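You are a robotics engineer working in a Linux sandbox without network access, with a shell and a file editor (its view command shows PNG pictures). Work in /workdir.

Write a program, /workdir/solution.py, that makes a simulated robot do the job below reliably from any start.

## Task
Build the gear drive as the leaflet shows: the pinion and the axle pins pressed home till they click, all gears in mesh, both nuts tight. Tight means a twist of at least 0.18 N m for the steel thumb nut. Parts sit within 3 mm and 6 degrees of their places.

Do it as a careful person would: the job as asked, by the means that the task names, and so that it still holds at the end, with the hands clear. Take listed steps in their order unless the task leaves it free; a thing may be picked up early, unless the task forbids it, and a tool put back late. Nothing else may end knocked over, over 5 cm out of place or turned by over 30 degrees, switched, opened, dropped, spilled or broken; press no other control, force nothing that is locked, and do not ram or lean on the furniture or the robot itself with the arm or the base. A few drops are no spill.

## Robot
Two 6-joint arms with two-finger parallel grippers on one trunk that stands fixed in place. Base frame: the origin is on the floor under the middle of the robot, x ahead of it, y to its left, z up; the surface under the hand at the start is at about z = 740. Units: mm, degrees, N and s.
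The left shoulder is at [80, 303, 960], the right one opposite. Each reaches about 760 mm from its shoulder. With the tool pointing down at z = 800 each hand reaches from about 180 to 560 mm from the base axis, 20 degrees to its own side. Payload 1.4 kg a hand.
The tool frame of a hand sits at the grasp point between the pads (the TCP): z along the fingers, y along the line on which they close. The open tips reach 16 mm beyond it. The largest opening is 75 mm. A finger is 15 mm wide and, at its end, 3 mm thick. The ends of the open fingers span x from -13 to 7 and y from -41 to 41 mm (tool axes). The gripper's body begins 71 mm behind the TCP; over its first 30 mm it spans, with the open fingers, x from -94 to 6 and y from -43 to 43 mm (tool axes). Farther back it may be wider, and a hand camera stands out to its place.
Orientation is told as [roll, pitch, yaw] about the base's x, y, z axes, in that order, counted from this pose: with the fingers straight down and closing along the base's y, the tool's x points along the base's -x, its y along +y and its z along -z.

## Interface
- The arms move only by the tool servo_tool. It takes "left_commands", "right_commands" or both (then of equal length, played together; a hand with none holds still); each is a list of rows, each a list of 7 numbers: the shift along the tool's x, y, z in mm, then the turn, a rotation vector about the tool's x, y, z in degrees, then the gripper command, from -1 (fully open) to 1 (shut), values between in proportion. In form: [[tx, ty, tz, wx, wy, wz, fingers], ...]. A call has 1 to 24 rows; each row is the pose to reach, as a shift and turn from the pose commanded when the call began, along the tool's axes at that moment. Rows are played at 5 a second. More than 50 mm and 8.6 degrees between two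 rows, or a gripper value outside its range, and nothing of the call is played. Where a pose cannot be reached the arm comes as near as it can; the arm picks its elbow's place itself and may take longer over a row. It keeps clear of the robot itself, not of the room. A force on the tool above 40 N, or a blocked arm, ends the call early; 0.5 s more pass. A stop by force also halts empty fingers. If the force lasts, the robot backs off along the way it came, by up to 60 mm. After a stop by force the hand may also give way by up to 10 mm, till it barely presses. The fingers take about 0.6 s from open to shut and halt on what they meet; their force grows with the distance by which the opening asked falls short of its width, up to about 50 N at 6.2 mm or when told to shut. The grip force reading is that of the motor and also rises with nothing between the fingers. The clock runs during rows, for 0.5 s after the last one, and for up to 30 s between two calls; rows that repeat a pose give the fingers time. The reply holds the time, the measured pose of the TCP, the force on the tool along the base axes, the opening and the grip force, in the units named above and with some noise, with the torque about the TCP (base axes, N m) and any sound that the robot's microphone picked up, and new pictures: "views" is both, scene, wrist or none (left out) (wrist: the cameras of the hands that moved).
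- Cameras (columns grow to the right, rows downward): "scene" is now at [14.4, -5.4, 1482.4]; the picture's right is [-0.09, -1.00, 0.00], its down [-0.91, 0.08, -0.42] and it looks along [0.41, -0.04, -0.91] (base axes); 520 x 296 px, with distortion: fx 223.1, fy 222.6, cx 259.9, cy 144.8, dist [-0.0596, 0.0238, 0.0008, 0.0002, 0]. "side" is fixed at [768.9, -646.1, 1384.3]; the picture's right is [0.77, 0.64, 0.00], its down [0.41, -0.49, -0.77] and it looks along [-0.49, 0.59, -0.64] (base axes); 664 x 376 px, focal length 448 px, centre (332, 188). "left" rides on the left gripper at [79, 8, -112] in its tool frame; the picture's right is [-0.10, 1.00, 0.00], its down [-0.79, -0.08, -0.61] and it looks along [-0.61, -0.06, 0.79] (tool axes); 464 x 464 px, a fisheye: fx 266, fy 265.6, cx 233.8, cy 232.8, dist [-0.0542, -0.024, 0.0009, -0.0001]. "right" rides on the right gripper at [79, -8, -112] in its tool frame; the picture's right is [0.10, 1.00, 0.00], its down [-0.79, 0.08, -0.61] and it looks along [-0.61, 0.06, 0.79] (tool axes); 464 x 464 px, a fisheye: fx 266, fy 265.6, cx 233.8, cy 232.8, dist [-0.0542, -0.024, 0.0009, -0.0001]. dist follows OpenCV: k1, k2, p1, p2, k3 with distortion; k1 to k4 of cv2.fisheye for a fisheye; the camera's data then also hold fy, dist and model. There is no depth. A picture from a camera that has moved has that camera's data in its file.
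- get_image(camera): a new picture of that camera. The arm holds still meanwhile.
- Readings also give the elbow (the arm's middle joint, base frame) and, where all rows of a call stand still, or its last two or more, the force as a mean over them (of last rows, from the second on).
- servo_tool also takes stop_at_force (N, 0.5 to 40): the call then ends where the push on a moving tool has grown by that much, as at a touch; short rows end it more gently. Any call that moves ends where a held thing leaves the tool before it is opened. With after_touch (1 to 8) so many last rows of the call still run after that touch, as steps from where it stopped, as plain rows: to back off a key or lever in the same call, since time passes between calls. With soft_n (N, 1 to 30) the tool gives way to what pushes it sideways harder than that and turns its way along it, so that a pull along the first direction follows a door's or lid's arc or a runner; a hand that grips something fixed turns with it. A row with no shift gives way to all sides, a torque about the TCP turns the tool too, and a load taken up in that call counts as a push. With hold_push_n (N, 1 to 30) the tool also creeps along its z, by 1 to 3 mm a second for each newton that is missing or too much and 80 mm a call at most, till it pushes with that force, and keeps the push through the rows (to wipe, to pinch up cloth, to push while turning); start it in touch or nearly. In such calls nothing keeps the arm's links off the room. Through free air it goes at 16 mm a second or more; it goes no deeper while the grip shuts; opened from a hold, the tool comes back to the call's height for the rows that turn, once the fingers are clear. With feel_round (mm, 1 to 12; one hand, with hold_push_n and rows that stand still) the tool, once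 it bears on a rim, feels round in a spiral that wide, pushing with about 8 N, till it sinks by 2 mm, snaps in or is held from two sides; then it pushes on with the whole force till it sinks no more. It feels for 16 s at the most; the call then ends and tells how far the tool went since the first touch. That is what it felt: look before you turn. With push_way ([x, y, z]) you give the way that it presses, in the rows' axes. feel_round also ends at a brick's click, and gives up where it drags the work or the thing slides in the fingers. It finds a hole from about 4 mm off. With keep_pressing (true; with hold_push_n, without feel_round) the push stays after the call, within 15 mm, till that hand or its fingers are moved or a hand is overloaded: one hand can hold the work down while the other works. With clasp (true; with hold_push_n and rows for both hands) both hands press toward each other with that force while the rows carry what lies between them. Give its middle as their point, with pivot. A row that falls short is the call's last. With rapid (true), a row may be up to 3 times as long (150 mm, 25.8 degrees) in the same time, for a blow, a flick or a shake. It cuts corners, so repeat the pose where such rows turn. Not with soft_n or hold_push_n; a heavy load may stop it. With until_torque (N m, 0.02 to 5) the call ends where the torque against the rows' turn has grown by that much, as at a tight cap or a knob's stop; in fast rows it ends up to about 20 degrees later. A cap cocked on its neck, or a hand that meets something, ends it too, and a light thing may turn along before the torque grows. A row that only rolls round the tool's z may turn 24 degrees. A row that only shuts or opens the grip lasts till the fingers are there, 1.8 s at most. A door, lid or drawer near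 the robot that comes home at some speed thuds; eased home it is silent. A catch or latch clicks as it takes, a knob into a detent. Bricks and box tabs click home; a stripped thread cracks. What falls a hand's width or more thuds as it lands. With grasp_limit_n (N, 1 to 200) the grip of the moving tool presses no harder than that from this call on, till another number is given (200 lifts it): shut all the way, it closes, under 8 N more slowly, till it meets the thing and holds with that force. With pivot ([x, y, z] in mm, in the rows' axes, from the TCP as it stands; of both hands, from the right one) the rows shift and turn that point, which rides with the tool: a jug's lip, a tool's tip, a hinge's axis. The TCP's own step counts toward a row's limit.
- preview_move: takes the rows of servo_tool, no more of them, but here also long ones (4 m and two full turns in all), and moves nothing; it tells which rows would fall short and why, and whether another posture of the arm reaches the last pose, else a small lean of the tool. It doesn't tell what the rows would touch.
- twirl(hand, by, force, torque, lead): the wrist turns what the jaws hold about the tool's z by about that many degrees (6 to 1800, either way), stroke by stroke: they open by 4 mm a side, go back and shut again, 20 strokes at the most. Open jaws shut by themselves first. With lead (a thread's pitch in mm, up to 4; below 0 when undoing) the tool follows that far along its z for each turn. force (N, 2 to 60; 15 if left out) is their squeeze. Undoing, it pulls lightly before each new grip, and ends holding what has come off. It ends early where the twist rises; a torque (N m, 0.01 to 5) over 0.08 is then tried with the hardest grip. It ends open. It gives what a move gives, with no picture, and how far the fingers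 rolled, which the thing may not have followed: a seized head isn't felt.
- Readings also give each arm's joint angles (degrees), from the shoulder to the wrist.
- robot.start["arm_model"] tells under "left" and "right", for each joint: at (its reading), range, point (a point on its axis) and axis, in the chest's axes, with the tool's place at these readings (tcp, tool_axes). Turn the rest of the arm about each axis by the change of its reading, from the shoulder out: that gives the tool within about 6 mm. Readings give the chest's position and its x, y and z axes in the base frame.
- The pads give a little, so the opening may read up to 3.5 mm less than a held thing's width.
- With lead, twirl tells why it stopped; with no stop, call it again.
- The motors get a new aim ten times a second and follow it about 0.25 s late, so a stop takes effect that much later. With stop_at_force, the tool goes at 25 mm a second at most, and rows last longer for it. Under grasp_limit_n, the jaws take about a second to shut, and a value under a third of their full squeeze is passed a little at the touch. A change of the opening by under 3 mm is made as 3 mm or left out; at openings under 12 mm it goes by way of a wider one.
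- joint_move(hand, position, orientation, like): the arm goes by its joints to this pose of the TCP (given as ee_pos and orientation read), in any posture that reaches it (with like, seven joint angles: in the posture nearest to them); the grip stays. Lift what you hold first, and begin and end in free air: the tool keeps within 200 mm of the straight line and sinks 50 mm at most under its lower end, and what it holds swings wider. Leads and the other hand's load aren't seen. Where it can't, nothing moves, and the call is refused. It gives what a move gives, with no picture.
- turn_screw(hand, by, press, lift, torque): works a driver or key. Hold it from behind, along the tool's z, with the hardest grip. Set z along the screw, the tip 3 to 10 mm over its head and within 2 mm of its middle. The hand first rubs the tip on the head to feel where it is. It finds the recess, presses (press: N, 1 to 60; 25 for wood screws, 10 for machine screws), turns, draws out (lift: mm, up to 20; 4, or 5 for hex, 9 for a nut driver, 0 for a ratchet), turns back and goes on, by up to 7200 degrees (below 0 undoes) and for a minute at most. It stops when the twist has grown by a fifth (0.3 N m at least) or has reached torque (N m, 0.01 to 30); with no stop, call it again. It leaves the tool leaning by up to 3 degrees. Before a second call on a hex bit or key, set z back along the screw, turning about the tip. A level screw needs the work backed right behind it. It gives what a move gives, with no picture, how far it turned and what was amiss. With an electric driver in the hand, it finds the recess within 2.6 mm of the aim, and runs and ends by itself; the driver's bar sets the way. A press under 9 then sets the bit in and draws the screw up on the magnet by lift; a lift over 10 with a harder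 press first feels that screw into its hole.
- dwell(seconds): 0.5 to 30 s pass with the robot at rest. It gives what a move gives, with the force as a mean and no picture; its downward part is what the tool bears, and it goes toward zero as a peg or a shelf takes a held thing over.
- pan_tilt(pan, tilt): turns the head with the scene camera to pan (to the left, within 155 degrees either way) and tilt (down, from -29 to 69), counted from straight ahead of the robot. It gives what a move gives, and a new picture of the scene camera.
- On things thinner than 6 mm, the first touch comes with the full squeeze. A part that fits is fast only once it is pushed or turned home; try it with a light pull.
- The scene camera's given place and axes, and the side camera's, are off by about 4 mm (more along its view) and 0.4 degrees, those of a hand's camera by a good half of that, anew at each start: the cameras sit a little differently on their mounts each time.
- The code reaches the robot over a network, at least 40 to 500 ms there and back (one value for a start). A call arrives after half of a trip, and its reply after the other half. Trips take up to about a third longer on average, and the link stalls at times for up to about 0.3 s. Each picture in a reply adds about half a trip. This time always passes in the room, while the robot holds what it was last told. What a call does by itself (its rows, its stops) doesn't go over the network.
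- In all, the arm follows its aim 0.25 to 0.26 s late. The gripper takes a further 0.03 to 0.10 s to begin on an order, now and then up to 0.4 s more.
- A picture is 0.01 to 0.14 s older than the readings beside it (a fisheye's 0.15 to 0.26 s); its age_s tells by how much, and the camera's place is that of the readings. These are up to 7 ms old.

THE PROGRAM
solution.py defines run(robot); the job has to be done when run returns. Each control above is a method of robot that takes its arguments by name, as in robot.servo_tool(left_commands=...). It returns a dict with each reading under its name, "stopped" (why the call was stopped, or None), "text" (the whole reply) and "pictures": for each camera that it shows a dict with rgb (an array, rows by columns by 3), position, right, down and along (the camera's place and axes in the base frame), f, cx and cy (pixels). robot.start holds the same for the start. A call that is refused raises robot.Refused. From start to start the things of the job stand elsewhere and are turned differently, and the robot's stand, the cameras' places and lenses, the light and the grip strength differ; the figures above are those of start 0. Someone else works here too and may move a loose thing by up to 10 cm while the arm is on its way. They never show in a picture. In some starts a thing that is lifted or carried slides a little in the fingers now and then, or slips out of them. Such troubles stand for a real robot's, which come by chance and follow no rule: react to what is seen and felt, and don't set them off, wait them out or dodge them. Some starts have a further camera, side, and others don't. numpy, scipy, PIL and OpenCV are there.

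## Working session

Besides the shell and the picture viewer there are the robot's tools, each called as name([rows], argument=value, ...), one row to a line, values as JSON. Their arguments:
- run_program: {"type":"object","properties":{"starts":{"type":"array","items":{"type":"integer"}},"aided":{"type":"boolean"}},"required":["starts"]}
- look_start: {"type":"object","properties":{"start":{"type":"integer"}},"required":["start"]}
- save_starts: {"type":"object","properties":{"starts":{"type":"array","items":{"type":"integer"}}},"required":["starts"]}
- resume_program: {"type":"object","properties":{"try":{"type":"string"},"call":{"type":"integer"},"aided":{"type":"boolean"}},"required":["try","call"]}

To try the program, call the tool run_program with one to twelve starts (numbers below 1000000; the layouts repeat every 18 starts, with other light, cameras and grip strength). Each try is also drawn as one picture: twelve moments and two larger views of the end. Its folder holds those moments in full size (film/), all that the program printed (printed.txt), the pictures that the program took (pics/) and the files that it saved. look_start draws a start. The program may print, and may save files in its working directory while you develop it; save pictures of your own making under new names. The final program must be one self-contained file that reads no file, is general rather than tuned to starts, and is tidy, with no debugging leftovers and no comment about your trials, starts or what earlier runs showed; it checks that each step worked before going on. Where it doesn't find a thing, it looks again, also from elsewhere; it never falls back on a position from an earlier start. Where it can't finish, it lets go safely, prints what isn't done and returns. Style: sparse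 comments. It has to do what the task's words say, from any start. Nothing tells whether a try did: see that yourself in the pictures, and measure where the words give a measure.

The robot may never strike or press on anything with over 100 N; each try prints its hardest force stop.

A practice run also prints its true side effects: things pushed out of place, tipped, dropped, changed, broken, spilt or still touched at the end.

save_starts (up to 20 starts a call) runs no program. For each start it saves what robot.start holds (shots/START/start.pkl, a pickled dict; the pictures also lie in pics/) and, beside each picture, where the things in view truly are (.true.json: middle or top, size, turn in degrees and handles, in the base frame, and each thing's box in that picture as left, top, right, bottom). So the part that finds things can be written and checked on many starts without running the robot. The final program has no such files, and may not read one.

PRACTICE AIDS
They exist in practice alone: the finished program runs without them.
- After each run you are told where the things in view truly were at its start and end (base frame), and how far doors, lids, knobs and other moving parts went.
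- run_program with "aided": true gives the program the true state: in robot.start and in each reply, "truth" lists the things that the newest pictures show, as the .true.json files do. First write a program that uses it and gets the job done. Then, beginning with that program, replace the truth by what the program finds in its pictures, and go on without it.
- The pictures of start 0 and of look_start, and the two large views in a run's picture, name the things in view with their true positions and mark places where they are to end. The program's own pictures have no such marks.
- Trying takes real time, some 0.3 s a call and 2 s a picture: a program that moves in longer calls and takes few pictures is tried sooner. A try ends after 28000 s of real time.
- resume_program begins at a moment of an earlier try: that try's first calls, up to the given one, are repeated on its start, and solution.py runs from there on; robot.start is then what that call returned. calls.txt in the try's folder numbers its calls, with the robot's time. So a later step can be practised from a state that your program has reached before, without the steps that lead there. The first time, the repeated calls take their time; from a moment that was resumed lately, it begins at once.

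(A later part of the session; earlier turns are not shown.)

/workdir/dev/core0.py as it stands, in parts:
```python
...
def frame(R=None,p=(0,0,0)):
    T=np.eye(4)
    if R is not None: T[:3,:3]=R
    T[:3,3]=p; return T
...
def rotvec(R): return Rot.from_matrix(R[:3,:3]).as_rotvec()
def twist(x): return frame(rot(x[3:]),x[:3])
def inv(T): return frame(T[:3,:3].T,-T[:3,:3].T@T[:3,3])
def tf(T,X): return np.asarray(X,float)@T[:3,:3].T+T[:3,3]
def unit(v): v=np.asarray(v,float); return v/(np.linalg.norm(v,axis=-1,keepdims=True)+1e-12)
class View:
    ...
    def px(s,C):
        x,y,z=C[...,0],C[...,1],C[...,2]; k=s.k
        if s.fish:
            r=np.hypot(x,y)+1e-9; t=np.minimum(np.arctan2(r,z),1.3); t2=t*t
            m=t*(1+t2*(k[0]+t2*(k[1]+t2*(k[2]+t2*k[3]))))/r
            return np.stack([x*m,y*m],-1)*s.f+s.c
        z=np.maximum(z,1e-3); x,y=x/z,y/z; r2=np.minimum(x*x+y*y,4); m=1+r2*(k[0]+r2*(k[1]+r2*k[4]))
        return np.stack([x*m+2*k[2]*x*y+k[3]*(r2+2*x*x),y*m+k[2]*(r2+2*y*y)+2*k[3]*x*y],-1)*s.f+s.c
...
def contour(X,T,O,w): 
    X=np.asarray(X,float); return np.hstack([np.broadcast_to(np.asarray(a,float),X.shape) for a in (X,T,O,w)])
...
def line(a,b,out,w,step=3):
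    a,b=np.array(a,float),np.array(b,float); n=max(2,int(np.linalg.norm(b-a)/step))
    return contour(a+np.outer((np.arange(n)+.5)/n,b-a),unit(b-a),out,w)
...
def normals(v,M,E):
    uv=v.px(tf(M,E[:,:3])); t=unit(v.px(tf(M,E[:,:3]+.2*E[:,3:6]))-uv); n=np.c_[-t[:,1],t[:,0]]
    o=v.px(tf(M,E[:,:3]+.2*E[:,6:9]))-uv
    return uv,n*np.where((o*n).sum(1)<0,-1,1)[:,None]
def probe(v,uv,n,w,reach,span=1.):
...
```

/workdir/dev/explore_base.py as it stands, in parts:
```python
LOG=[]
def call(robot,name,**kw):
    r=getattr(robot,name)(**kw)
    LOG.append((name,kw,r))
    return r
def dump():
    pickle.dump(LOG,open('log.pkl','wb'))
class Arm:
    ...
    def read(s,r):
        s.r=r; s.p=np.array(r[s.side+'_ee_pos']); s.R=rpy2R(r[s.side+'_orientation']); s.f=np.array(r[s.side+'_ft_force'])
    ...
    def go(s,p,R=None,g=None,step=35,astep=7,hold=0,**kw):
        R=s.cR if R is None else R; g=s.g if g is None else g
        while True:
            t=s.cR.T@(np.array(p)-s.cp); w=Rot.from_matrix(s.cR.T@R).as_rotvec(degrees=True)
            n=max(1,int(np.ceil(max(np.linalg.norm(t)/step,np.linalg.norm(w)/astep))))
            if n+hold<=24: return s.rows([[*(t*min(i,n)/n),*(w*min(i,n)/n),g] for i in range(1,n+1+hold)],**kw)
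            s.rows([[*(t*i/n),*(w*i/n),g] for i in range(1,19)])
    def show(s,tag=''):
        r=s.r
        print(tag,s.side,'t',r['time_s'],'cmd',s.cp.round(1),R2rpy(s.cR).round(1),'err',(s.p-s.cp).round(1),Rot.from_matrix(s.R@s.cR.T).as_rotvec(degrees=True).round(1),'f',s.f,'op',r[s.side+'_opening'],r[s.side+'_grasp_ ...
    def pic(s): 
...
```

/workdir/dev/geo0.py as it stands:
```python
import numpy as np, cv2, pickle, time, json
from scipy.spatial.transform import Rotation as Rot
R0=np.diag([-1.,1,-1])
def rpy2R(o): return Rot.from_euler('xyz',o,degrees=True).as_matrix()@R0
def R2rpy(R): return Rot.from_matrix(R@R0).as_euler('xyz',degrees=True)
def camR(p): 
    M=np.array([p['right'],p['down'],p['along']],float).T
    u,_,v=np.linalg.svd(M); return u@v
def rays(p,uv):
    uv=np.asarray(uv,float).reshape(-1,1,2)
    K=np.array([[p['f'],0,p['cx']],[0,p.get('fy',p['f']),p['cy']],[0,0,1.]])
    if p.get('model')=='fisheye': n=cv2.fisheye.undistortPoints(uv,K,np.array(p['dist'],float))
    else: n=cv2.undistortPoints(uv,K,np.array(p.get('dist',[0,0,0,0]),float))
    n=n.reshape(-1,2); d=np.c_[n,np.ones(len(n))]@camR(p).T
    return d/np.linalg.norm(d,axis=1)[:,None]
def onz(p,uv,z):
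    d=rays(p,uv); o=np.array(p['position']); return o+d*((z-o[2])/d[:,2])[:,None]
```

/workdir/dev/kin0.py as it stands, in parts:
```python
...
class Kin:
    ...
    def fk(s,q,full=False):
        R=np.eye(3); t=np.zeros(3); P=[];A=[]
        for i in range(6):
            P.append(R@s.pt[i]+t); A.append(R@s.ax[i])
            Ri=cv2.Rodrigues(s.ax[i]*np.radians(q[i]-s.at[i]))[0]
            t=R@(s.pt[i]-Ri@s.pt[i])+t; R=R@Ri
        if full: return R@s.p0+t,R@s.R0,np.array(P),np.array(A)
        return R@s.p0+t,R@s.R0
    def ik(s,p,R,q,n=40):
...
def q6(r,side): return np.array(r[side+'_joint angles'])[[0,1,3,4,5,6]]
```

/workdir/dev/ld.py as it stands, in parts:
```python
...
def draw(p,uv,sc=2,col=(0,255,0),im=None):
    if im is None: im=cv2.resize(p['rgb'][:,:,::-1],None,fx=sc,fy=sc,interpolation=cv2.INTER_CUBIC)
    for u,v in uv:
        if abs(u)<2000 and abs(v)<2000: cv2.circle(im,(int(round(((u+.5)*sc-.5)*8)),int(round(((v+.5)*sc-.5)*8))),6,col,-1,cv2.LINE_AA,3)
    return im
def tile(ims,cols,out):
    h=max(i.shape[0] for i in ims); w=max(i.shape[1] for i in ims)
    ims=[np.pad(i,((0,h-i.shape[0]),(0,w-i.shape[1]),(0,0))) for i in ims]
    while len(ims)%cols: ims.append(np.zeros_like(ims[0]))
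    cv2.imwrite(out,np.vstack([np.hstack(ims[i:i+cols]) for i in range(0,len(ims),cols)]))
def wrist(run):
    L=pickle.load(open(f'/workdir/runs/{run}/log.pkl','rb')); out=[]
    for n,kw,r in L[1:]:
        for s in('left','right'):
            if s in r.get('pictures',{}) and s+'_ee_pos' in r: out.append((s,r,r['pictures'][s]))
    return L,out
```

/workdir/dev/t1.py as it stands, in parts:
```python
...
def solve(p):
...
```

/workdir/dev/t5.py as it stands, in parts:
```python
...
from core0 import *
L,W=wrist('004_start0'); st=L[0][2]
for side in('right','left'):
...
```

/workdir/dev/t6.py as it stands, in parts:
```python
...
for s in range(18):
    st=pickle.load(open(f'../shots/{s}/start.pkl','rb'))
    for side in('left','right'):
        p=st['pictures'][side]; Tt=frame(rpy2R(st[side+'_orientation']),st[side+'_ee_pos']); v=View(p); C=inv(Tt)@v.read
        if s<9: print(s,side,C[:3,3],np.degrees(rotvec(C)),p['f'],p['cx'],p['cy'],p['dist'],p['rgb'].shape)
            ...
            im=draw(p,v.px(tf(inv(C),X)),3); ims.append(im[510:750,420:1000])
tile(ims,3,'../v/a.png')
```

View /workdir/v/a.png

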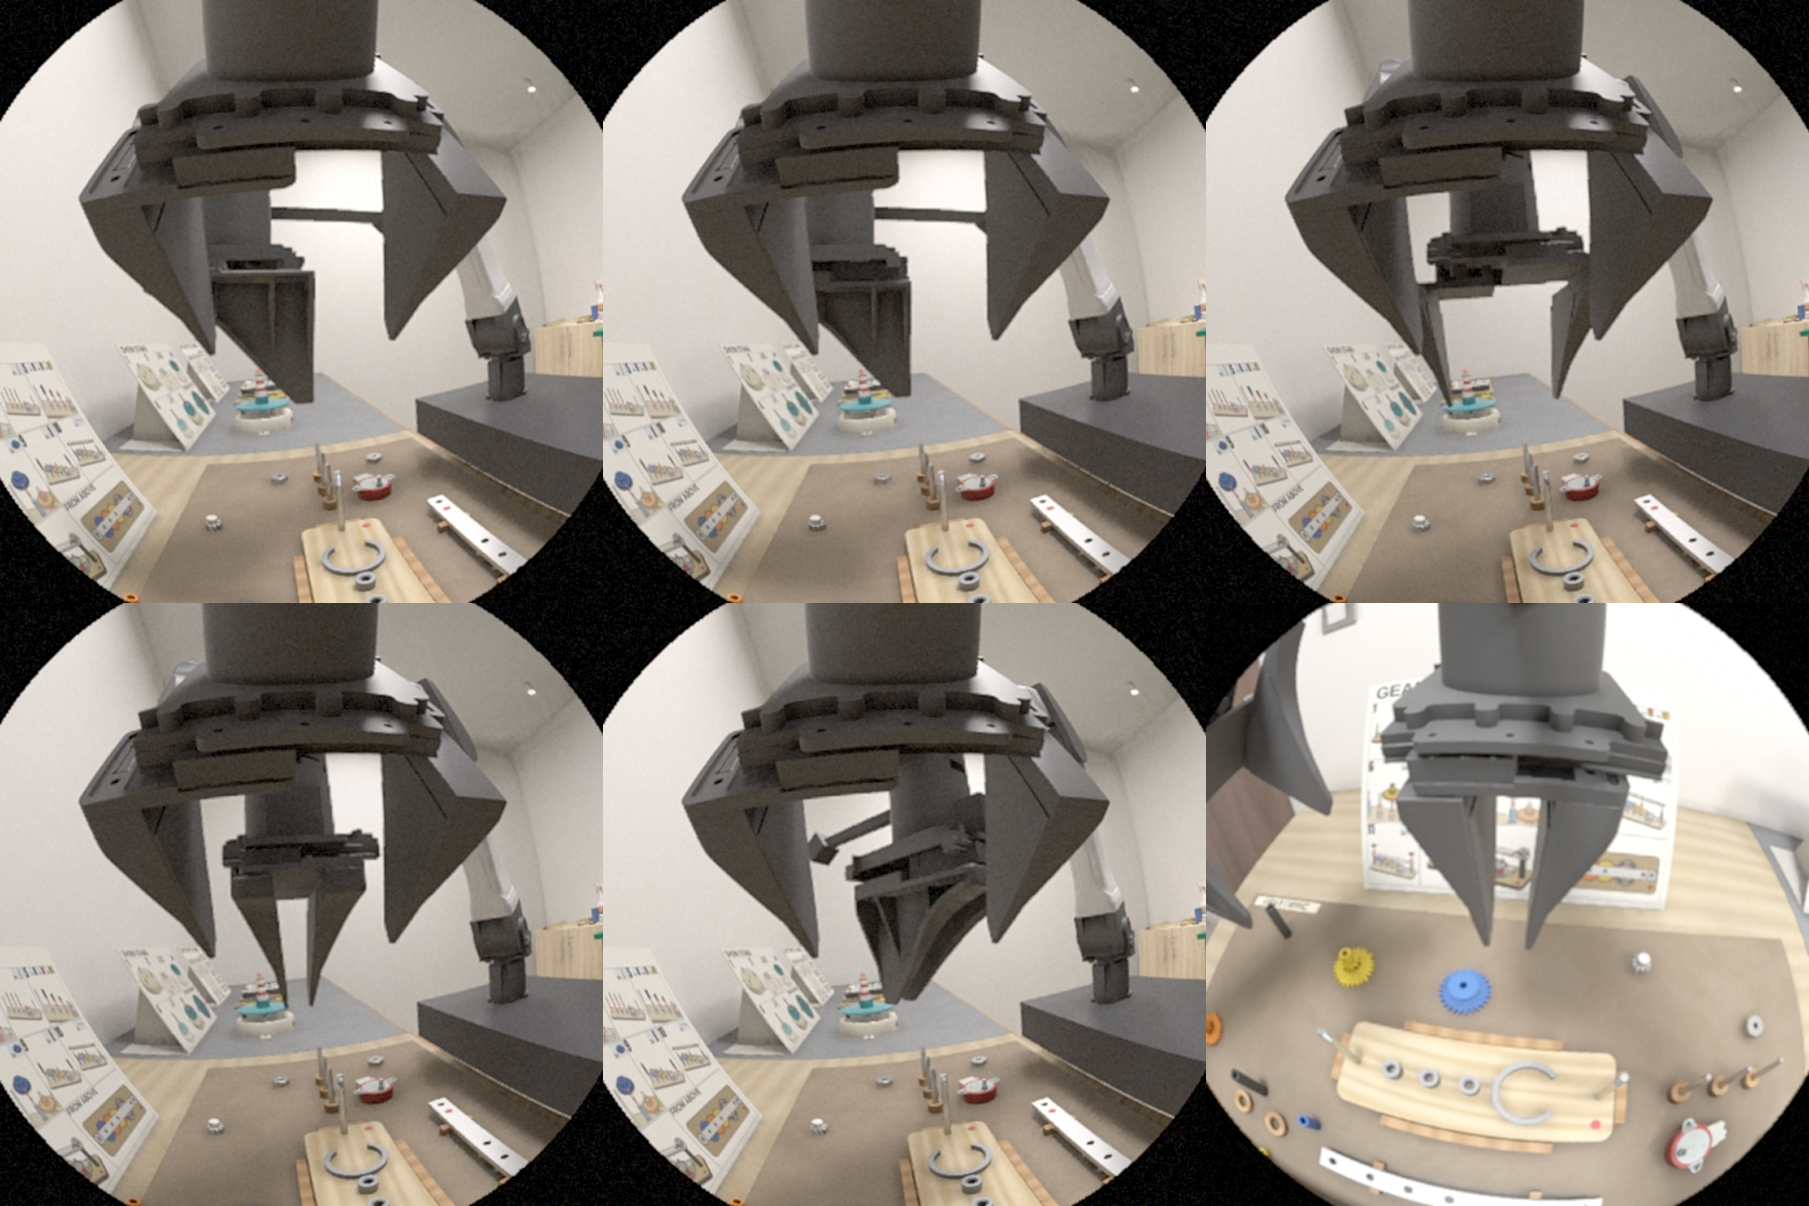

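```bash
cd /workdir/dev; cat > t7.py <<'E'
from ld import *
from core0 import *
items=[]; Rs={'left':[],'right':[]}
for s in range(18):
    st=pickle.load(open(f'../shots/{s}/start.pkl','rb'))
    for side in('left','right'):
        v=View(st['pictures'][side]); Rs[side].append((inv(frame(rpy2R(st[side+'_orientation']),st[side+'_ee_pos']))@v.read)); items.append(((s,side),v,st[side+'_opening']))
C0={s:frame(Rot.from_matrix([c[:3,:3] for c in Rs[s]]).mean().as_matrix(),np.mean([c[:3,3] for c in Rs[s]],0)) for s in Rs}
for s in C0: print(s,C0[s][:3,3],np.degrees(rotvec(C0[s])))
for run in('004_start0','006_start0'):
    for s,r,p in wrist(run)[1]:
        if 10<r[s+'_opening']<70: items.append(((0,s),View(p),r[s+'_opening']))
D=dict(xf=7.,xb=-8.,zt=16.,t0=3.,m=.3,k=1.,g=0.,g2=0.,m2=0.)
DARK=(-.6,-.6,-.6)
def model(o,D,side):
    E=[]
    for s in(-1,1):
        P=lambda x,t,z:(x,s*(o/2+t),z); zt=D['zt']
        seen=o/2-s*(8 if side=='left' else -8)>3
        if seen:
            E.append(line(P(D['xb']-D['k']*4,D['g'],zt-4),P(D['xb']-D['k']*50,D['g2'],zt-50),(0,-s,0),DARK,2.01)[:0+20] if 0 else np.array([contour([P(D['xb']-D['k']*d,D['g']+D['g2']*d/50,zt-d)],unit((D['k'],0,1)),(0,-s,0),DARK)[0] for d in np.linspace(3,55,24)]))
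            E.append(np.array([contour([P(D['xf']+(D['xb']-D['xf'])*a,D['g'],zt)],(1,0,0),(0,-s,0),DARK)[0] for a in np.linspace(.2,.8,8)]))
        E.append(np.array([contour([P(D['xf'],D['t0']+D['m']*d+D['m2']*d*d/100,zt-d)],unit((0,s*D['m'],-1)),(0,s,0),DARK)[0] for d in np.linspace(4,55,28)]))
        E.append(np.array([contour([P(D['xf'],D['t0']*a,zt)],(0,1,0),(0,0,1),DARK)[0] for a in(.4,.5,.6)]))
    return np.vstack(E)
X={}
keys=list(D)
for it in range(8):
    rows=[]
    ids=sorted({i for i,_,_ in items}); nk=len(keys); N=nk+6*len(ids); H=np.zeros((N,N)); g=np.zeros(N); allr=[]
    for id,v,o in items:
        v.img=cv2.GaussianBlur(v.rgb,(0,0),.8); x=X.setdefault(id,np.zeros(6)); place=lambda x:inv(C0[id[1]]@twist(x)); M=place(x)
        E=model(o,D,id[1]); uv,n=normals(v,M,E); d,st=probe(v,uv,n,E[:,9:],[8,6,4,3,2,2,2,2][it]); J=np.zeros((len(E),N)); j=nk+6*ids.index(id)
        for a,k in enumerate(keys): D2=dict(D); D2[k]+=1e-5; J[:,a]=((v.px(tf(M,model(o,D2,id[1])[:,:3]))-uv)*n).sum(1)/1e-5
        for a,e in enumerate(np.eye(6)*1e-5): J[:,j+a]=((v.px(tf(place(x+e),E[:,:3]))-uv)*n).sum(1)/1e-5
        w=(st>6)/(1+(d/[4,3,2,1,.5,.5,.5,.5][it])**2)**2/.5; H+=J.T@(J*w[:,None]); g+=J.T@(w*d)
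        if o>70: allr.append(np.where(st>6,d,np.nan))
    for i,id in enumerate(ids):
        pr=np.array([1.5]*3+[.004]*3)**-2.; sl=slice(nk+6*i,nk+6*i+6); H[sl,sl]+=np.diag(pr); g[sl]-=pr*X[id]
    H[:nk,:nk]+=np.eye(nk)*.1
    dx=np.linalg.solve(H,g)
    for k,d in zip(keys,dx): D[k]+=d
    for i,id in enumerate(ids): X[id]=X[id]+dx[nk+6*i:nk+6*i+6]
    print({k:round(float(D[k]),3) for k in keys})
print(np.nanmedian(allr,0)); A=np.array(list(X.values())); A[:,3:]*=57.3; print(A.mean(0),A.std(0)); print(A[:6])
ims=[]
for id,v,o in items[:6]+items[-3:]:
    ims.append(draw({'rgb':v.rgb.astype(np.uint8)},v.px(tf(inv(C0[id[1]]@twist(X[id])),model(o,D,id[1])[:,:3])),2)[360:680,200:760])
tile(ims,3,'../v/a.png')
E
python3 t7.py
```

```text
left [  79.37    7.76 -112.09] [-28.44 -31.35  91.76]
right [  79.49   -8.04 -111.98] [-30.59 -27.68  81.1 ]
{'xf': 6.479, 'xb': -5.469, 'zt': 15.577, 't0': 3.198, 'm': 0.17, 'k': 0.935, 'g': 0.168, 'g2': 0.357, 'm2': 0.245}
{'xf': 6.329, 'xb': -6.386, 'zt': 16.001, 't0': 3.124, 'm': 0.112, 'k': 0.843, 'g': 0.267, 'g2': 0.859, 'm2': 0.352}
{'xf': 6.37, 'xb': -7.096, 'zt': 15.809, 't0': 3.225, 'm': 0.082, 'k': 0.827, 'g': 0.153, 'g2': 1.501, 'm2': 0.395}
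{'xf': 6.329, 'xb': -7.211, 'zt': 15.608, 't0': 3.254, 'm': 0.075, 'k': 0.822, 'g': 0.076, 'g2': 1.68, 'm2': 0.405}
{'xf': 6.307, 'xb': -7.32, 'zt': 15.465, 't0': 3.247, 'm': 0.075, 'k': 0.816, 'g': 0.059, 'g2': 1.696, 'm2': 0.405}
{'xf': 6.293, 'xb': -7.421, 'zt': 15.333, 't0': 3.243, 'm': 0.076, 'k': 0.811, 'g': 0.058, 'g2': 1.697, 'm2': 0.405}
{'xf': 6.29, 'xb': -7.485, 'zt': 15.214, 't0': 3.245, 'm': 0.076, 'k': 0.81, 'g': 0.06, 'g2': 1.705, 'm2': 0.405}
{'xf': 6.291, 'xb': -7.516, 'zt': 15.056, 't0': 3.25, 'm': 0.076, 'k': 0.809, 'g': 0.065, 'g2': 1.706, 'm2': 0.406}
[-0.6  -0.56 -0.23 -0.04  0.03  0.11  0.19  0.1   0.07  0.13  0.04  0.04  0.   -0.03  0.01 -0.09 -0.1  -0.12 -0.13 -0.02 -0.06 -0.03  0.04 -0.02 -0.03 -0.01  0.03  0.07
  0.08  0.05 -0.02 -0.25 -0.21 -0.03  0.08  0.16  0.17  0.18  0.15  0.06 -0.06 -0.25 -0.44 -0.68 -0.76 -0.61 -0.37 -0.21 -0.02  0.1   0.22  0.31  0.35  0.32  0.25  0.14
  0.05 -0.19 -0.42 -0.67 -0.    0.03  0.02 -0.55 -0.37 -0.23 -0.06  0.11  0.22  0.28  0.29  0.22  0.2   0.13  0.07  0.06  0.02  0.02 -0.01 -0.01 -0.09 -0.18  0.05 -0.04
 -0.04 -0.02 -0.05 -0.07  0.02  0.05  0.05  0.02  0.02 -0.08 -0.2  -0.15 -0.04  0.06  0.1   0.13  0.17  0.16  0.11 -0.05 -0.23 -0.41 -0.63 -0.75 -0.58 -0.38 -0.16  0.02
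  0.09  0.31  0.38  0.36  0.38  0.33  0.28  0.15 -0.05 -0.24 -0.51 -0.04  0.01 -0.02]
[ 0.52  0.02  0.02  0.    0.06 -0.02] [1.06 1.14 2.41 0.07 0.09 0.09]
[[ 1.01  1.04  2.18  0.03  0.23 -0.14]
 [ 1.04  0.15 -4.92 -0.06  0.34 -0.19]
 [-1.08 -0.2   1.4  -0.07 -0.    0.07]
 [ 0.81  0.04  4.68  0.05  0.03 -0.09]
 [ 0.87  0.11  1.95  0.08  0.07  0.02]
 [ 1.57  0.93 -2.9  -0.07  0.13  0.09]]
```

View /workdir/v/a.png

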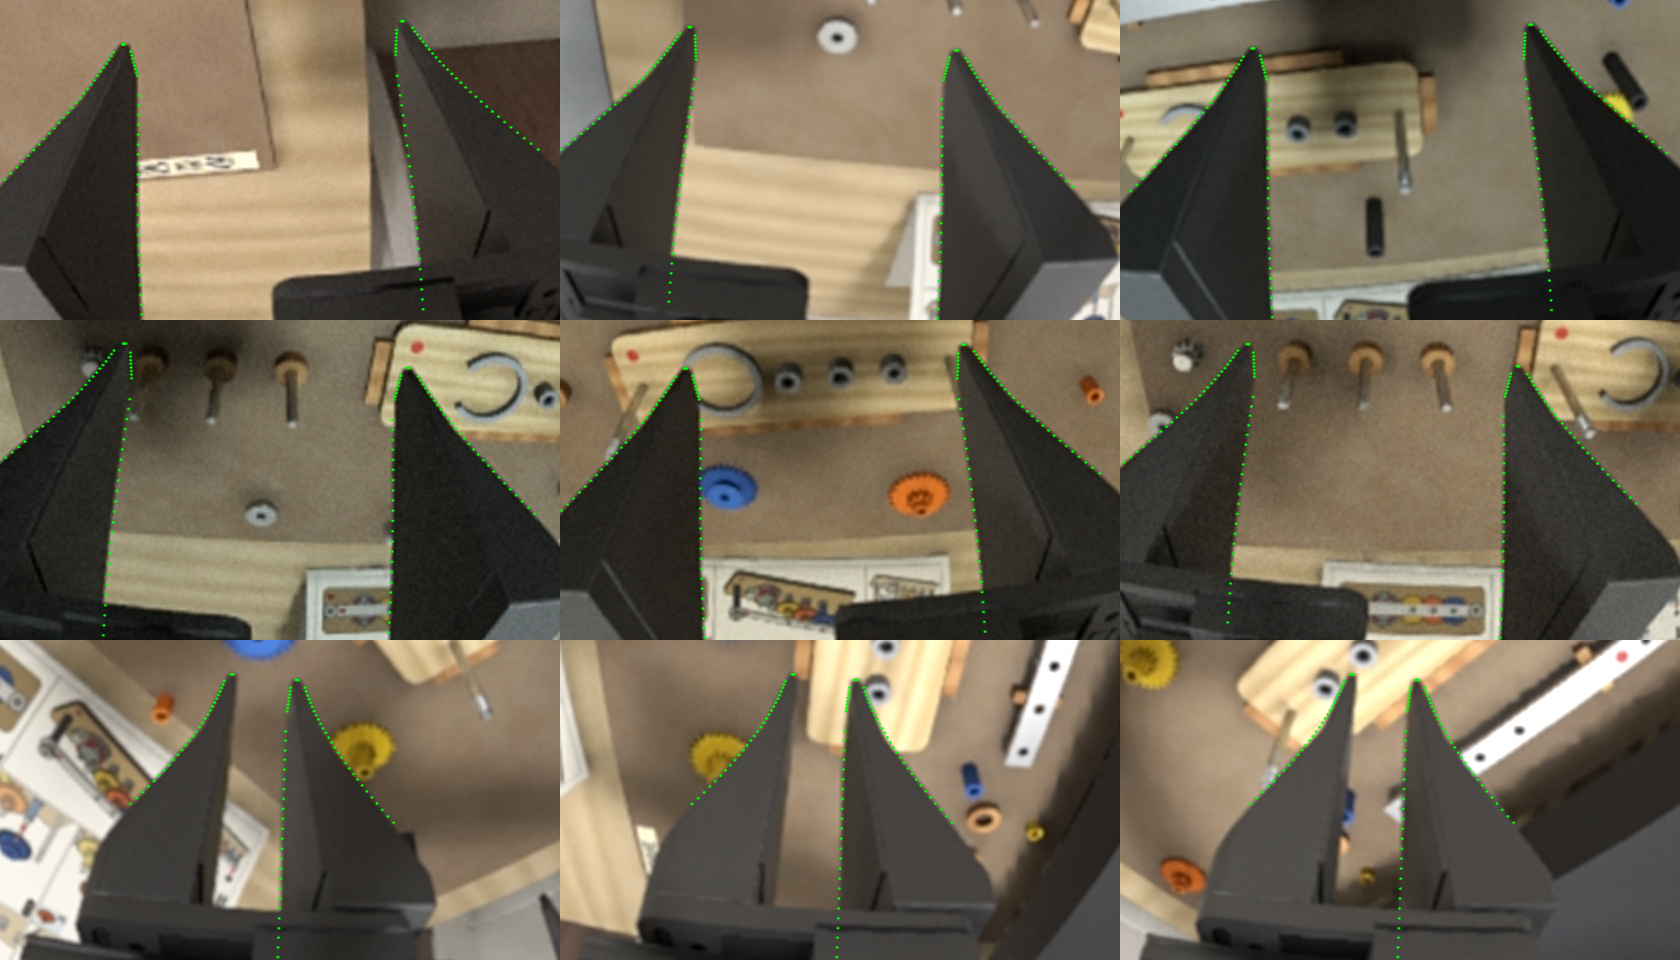

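```bash
cd /workdir; cat > dev/e5.py <<'E'
def run(robot):
    LOG.append(('start',{},robot.start))
    np.set_printoptions(suppress=True,precision=2,linewidth=170)
    A=Arm(robot,'right'); A.K=Kin(robot.start['arm_model']['right']); K=A.K
    def q(): return K.ik(A.p,A.R,q6(A.r,'right'))[0]
    def jm(p,o):
        r=call(robot,'joint_move',hand='right',position=p,orientation=o); A.cp,A.cR=np.array(p,float),rpy2R(o); A.read(r); return K.ik(A.cp,A.cR,q())[0]
    def play(qs,g=None,**kw):
        rows=[]
        for x in qs:
            pp,RR=K.fk(x); rows.append([*(A.cR.T@(pp-A.cp)),*Rot.from_matrix(A.cR.T@RR).as_rotvec(degrees=True),A.g if g is None else g])
        return A.rows(rows,**kw)
    rng=np.random.default_rng(0)
    try:
        q0=jm([400,-150,880],[0,-15,20]); sg=np.array([1,1,1,-1,1,1]); amp=np.array([1.2,2.5,2.5,3,2.5,2.5])
        for name,prof in [('fast',[1,1,0,0,0]),('ramp3',[1,1,.66,.33,0,0]),('ramp6',[1,1,.83,.66,.5,.33,.16,0,0]),('ease',[1,1,.6,.35,.2,.1,.04,0,0])]:
            E=[];P=[]
            for k in range(7):
                qg=q0+rng.normal(0,.5,6); play([qg-sg*amp*a for a in prof]); e=(q()-qg)*sg; E.append(e); P.append(A.p-K.fk(qg)[0])
            print(name,'mean',np.mean(E,0),'sd',np.std(E,0),'pos sd',np.std(P,0))
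        E=[];P=[]
        for k in range(7):
            qg=q0+rng.normal(0,.5,6); play([qg+sg*amp*a for a in [1,1,.66,.33,0,0]]); E.append((q()-qg)*sg); P.append(A.p-K.fk(qg)[0])
        print('back','mean',np.mean(E,0),'sd',np.std(E,0),'pos sd',np.std(P,0))
        for name,prof in [('dith',[(-1)**k*(1-k/14) for k in range(14)]+[0,0]),('dith2',[(-1)**(k//2)*(1-k/20)*.6 for k in range(20)]+[0,0])]:
            E=[];P=[]
            for k in range(6):
                qg=q0+rng.normal(0,.5,6); play([qg-sg*amp*a for a in prof]); e=(q()-qg)*sg; E.append(e); P.append(A.p-K.fk(qg)[0])
            print(name,'mean',np.mean(E,0),'sd',np.std(E,0),'pos sd',np.std(P,0))
        jm([450,-200,860],[0,-20,20]); A.go([450,-200,775],g=1,hold=4); A.show()
        for k in range(9):
            r=A.go(A.cp+[0,0,-8],hold=3,**({'views':'wrist'} if k%4==0 else {})); qq=q(); qc=K.ik(A.cp,A.cR,qq)[0]; p,R,P,Ax=K.fk(qq,True)
            f=np.array(r['right_mean force']); t=np.array(r['right_torque']); tau=np.cross(Ax,p-P)@f/1000+Ax@t
            print('press',A.p,A.p-A.cp,f,t,'dq',qc-qq,'tau',tau,'k',-tau/np.radians(qc-qq),r['stopped'])
        A.go([450,-200,800]); jm([450,-200,775],[0,-20,20]); A.show()
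        r=A.rows([[0,0,0,0,0,0,1]]*12,hold_push_n=20,push_way=[float(x) for x in A.cR.T@[0,0,-1]]); A.show(); print({k:v for k,v in r.items() if k not in robot.start},R2rpy(A.R),A.p)
        A.rows([[0,0,0,0,0,0,1]]*4); A.show()
    finally: dump()
E
cat dev/geo0.py <(tail -n +2 dev/kin0.py) dev/explore_base.py dev/e5.py > solution.py
```

```text
(no output)
```

run_program(starts=[0])

```text
start 0: the program crashed; ended at 74 s after 37 calls; force stops 0; side effects: none; picture: runs/007_start0/film.png
truly, at the start (base frame, mm): red gear motor middle [278.0, -335.0, 767.0], turned -74.0 degrees; yellow spacer middle [171.0, 101.0, 755.0], turned -55.0 degrees; yellow gear middle [451.0, 53.0, 765.0], turned -70.0 degrees; orange spacer middle [543.0, -79.0, 759.0], turned -168.0 degrees; orange gear middle [292.0, 261.0, 761.0], turned -123.0 degrees; blue spacer middle [252.0, 40.0, 763.0], turned 8.0 degrees; blue gear middle [444.0, -84.0, 757.0], turned 132.0 degrees; black sleeve middle [480.0, 185.0, 779.0], turned 30.0 degrees; black sleeve middle [258.0, 123.0, 779.0], turned 178.0 degrees; bridge bar middle [220.0, -110.0, 764.0], turned -90.0 degrees; white pinion middle [494.0, -274.0, 758.0], turned -71.0 degrees; axle pin middle [340.0, -310.0, 783.0], turned -90.0 degrees; axle pin middle [340.0, -360.0, 783.0], turned -90.0 degrees; axle pin middle [340.0, -410.0, 783.0], turned -90.0 degrees; steel thumb nut middle [406.0, -423.0, 755.0], turned 0.0 degrees; steel thumb nut middle [240.0, -448.0, 755.0], turned 70.0 degrees
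truly, at the end (base frame, mm): red gear motor middle [278.0, -335.0, 767.0], turned -74.0 degrees; yellow spacer middle [171.0, 101.0, 755.0], turned -55.0 degrees; yellow gear middle [451.0, 53.0, 765.0], turned -70.0 degrees; orange spacer middle [543.0, -79.0, 759.0], turned -168.0 degrees; orange gear middle [292.0, 261.0, 761.0], turned -123.0 degrees; blue spacer middle [252.0, 40.0, 763.0], turned 8.0 degrees; blue gear middle [444.0, -84.0, 757.0], turned 132.0 degrees; black sleeve middle [480.0, 185.0, 779.0], turned 30.0 degrees; black sleeve middle [258.0, 123.0, 779.0], turned 178.0 degrees; bridge bar middle [220.0, -110.0, 764.0], turned -90.0 degrees; white pinion middle [494.0, -274.0, 758.0], turned -71.0 degrees; axle pin middle [340.0, -310.0, 783.0], turned -90.0 degrees; axle pin middle [340.0, -360.0, 783.0], turned -90.0 degrees; axle pin middle [340.0, -410.0, 783.0], turned -90.0 degrees; steel thumb nut middle [406.0, -423.0, 755.0], turned 0.0 degrees; steel thumb nut middle [240.0, -448.0, 755.0], turned 70.0 degrees
fast mean [-0.08 -1.1  -0.44 -0.65 -0.7  -0.46] sd [0.22 0.1  0.29 0.31 0.1  0.27] pos sd [0.72 1.4  1.41]
ramp3 mean [-0.3  -1.   -0.63 -0.85 -0.73 -0.69] sd [0.1  0.12 0.12 0.16 0.16 0.13] pos sd [0.81 0.58 0.55]
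ramp6 mean [-0.26 -0.92 -0.57 -0.63 -0.64 -0.68] sd [0.1  0.14 0.22 0.18 0.12 0.11] pos sd [0.72 0.59 0.78]
ease mean [-0.38 -0.92 -0.63 -0.71 -0.82 -0.76] sd [0.04 0.11 0.28 0.2  0.07 0.13] pos sd [0.84 0.36 1.17]
back mean [0.32 1.41 0.72 0.72 0.73 0.78] sd [0.17 0.23 0.42 0.2  0.12 0.21] pos sd [1.33 1.18 1.44]
Traceback (most recent call last):
  File "solution.py", line 100, in run
    qg=q0+rng.normal(0,.5,6); play([qg-sg*amp*a for a in prof]); e=(q()-qg)*sg; E.append(e); P.append(A.p-K.fk(qg)[0])
                              ~~~~^^^^^^^^^^^^^^^^^^^^^^^^^^^^^
  File "solution.py", line 84, in play
    return A.rows(rows,**kw)
           ~~~~~~^^^^^^^^^^^
  File "solution.py", line 58, in rows
    r=call(s.robot,'servo_tool',**{s.side+'_commands':[[float(x) for x in w] for w in rows]},**kw)
  File "solution.py", line 46, in call
    r=getattr(robot,name)(**kw)
Refused: row 2 steps farther than a row can; nothing moved
```

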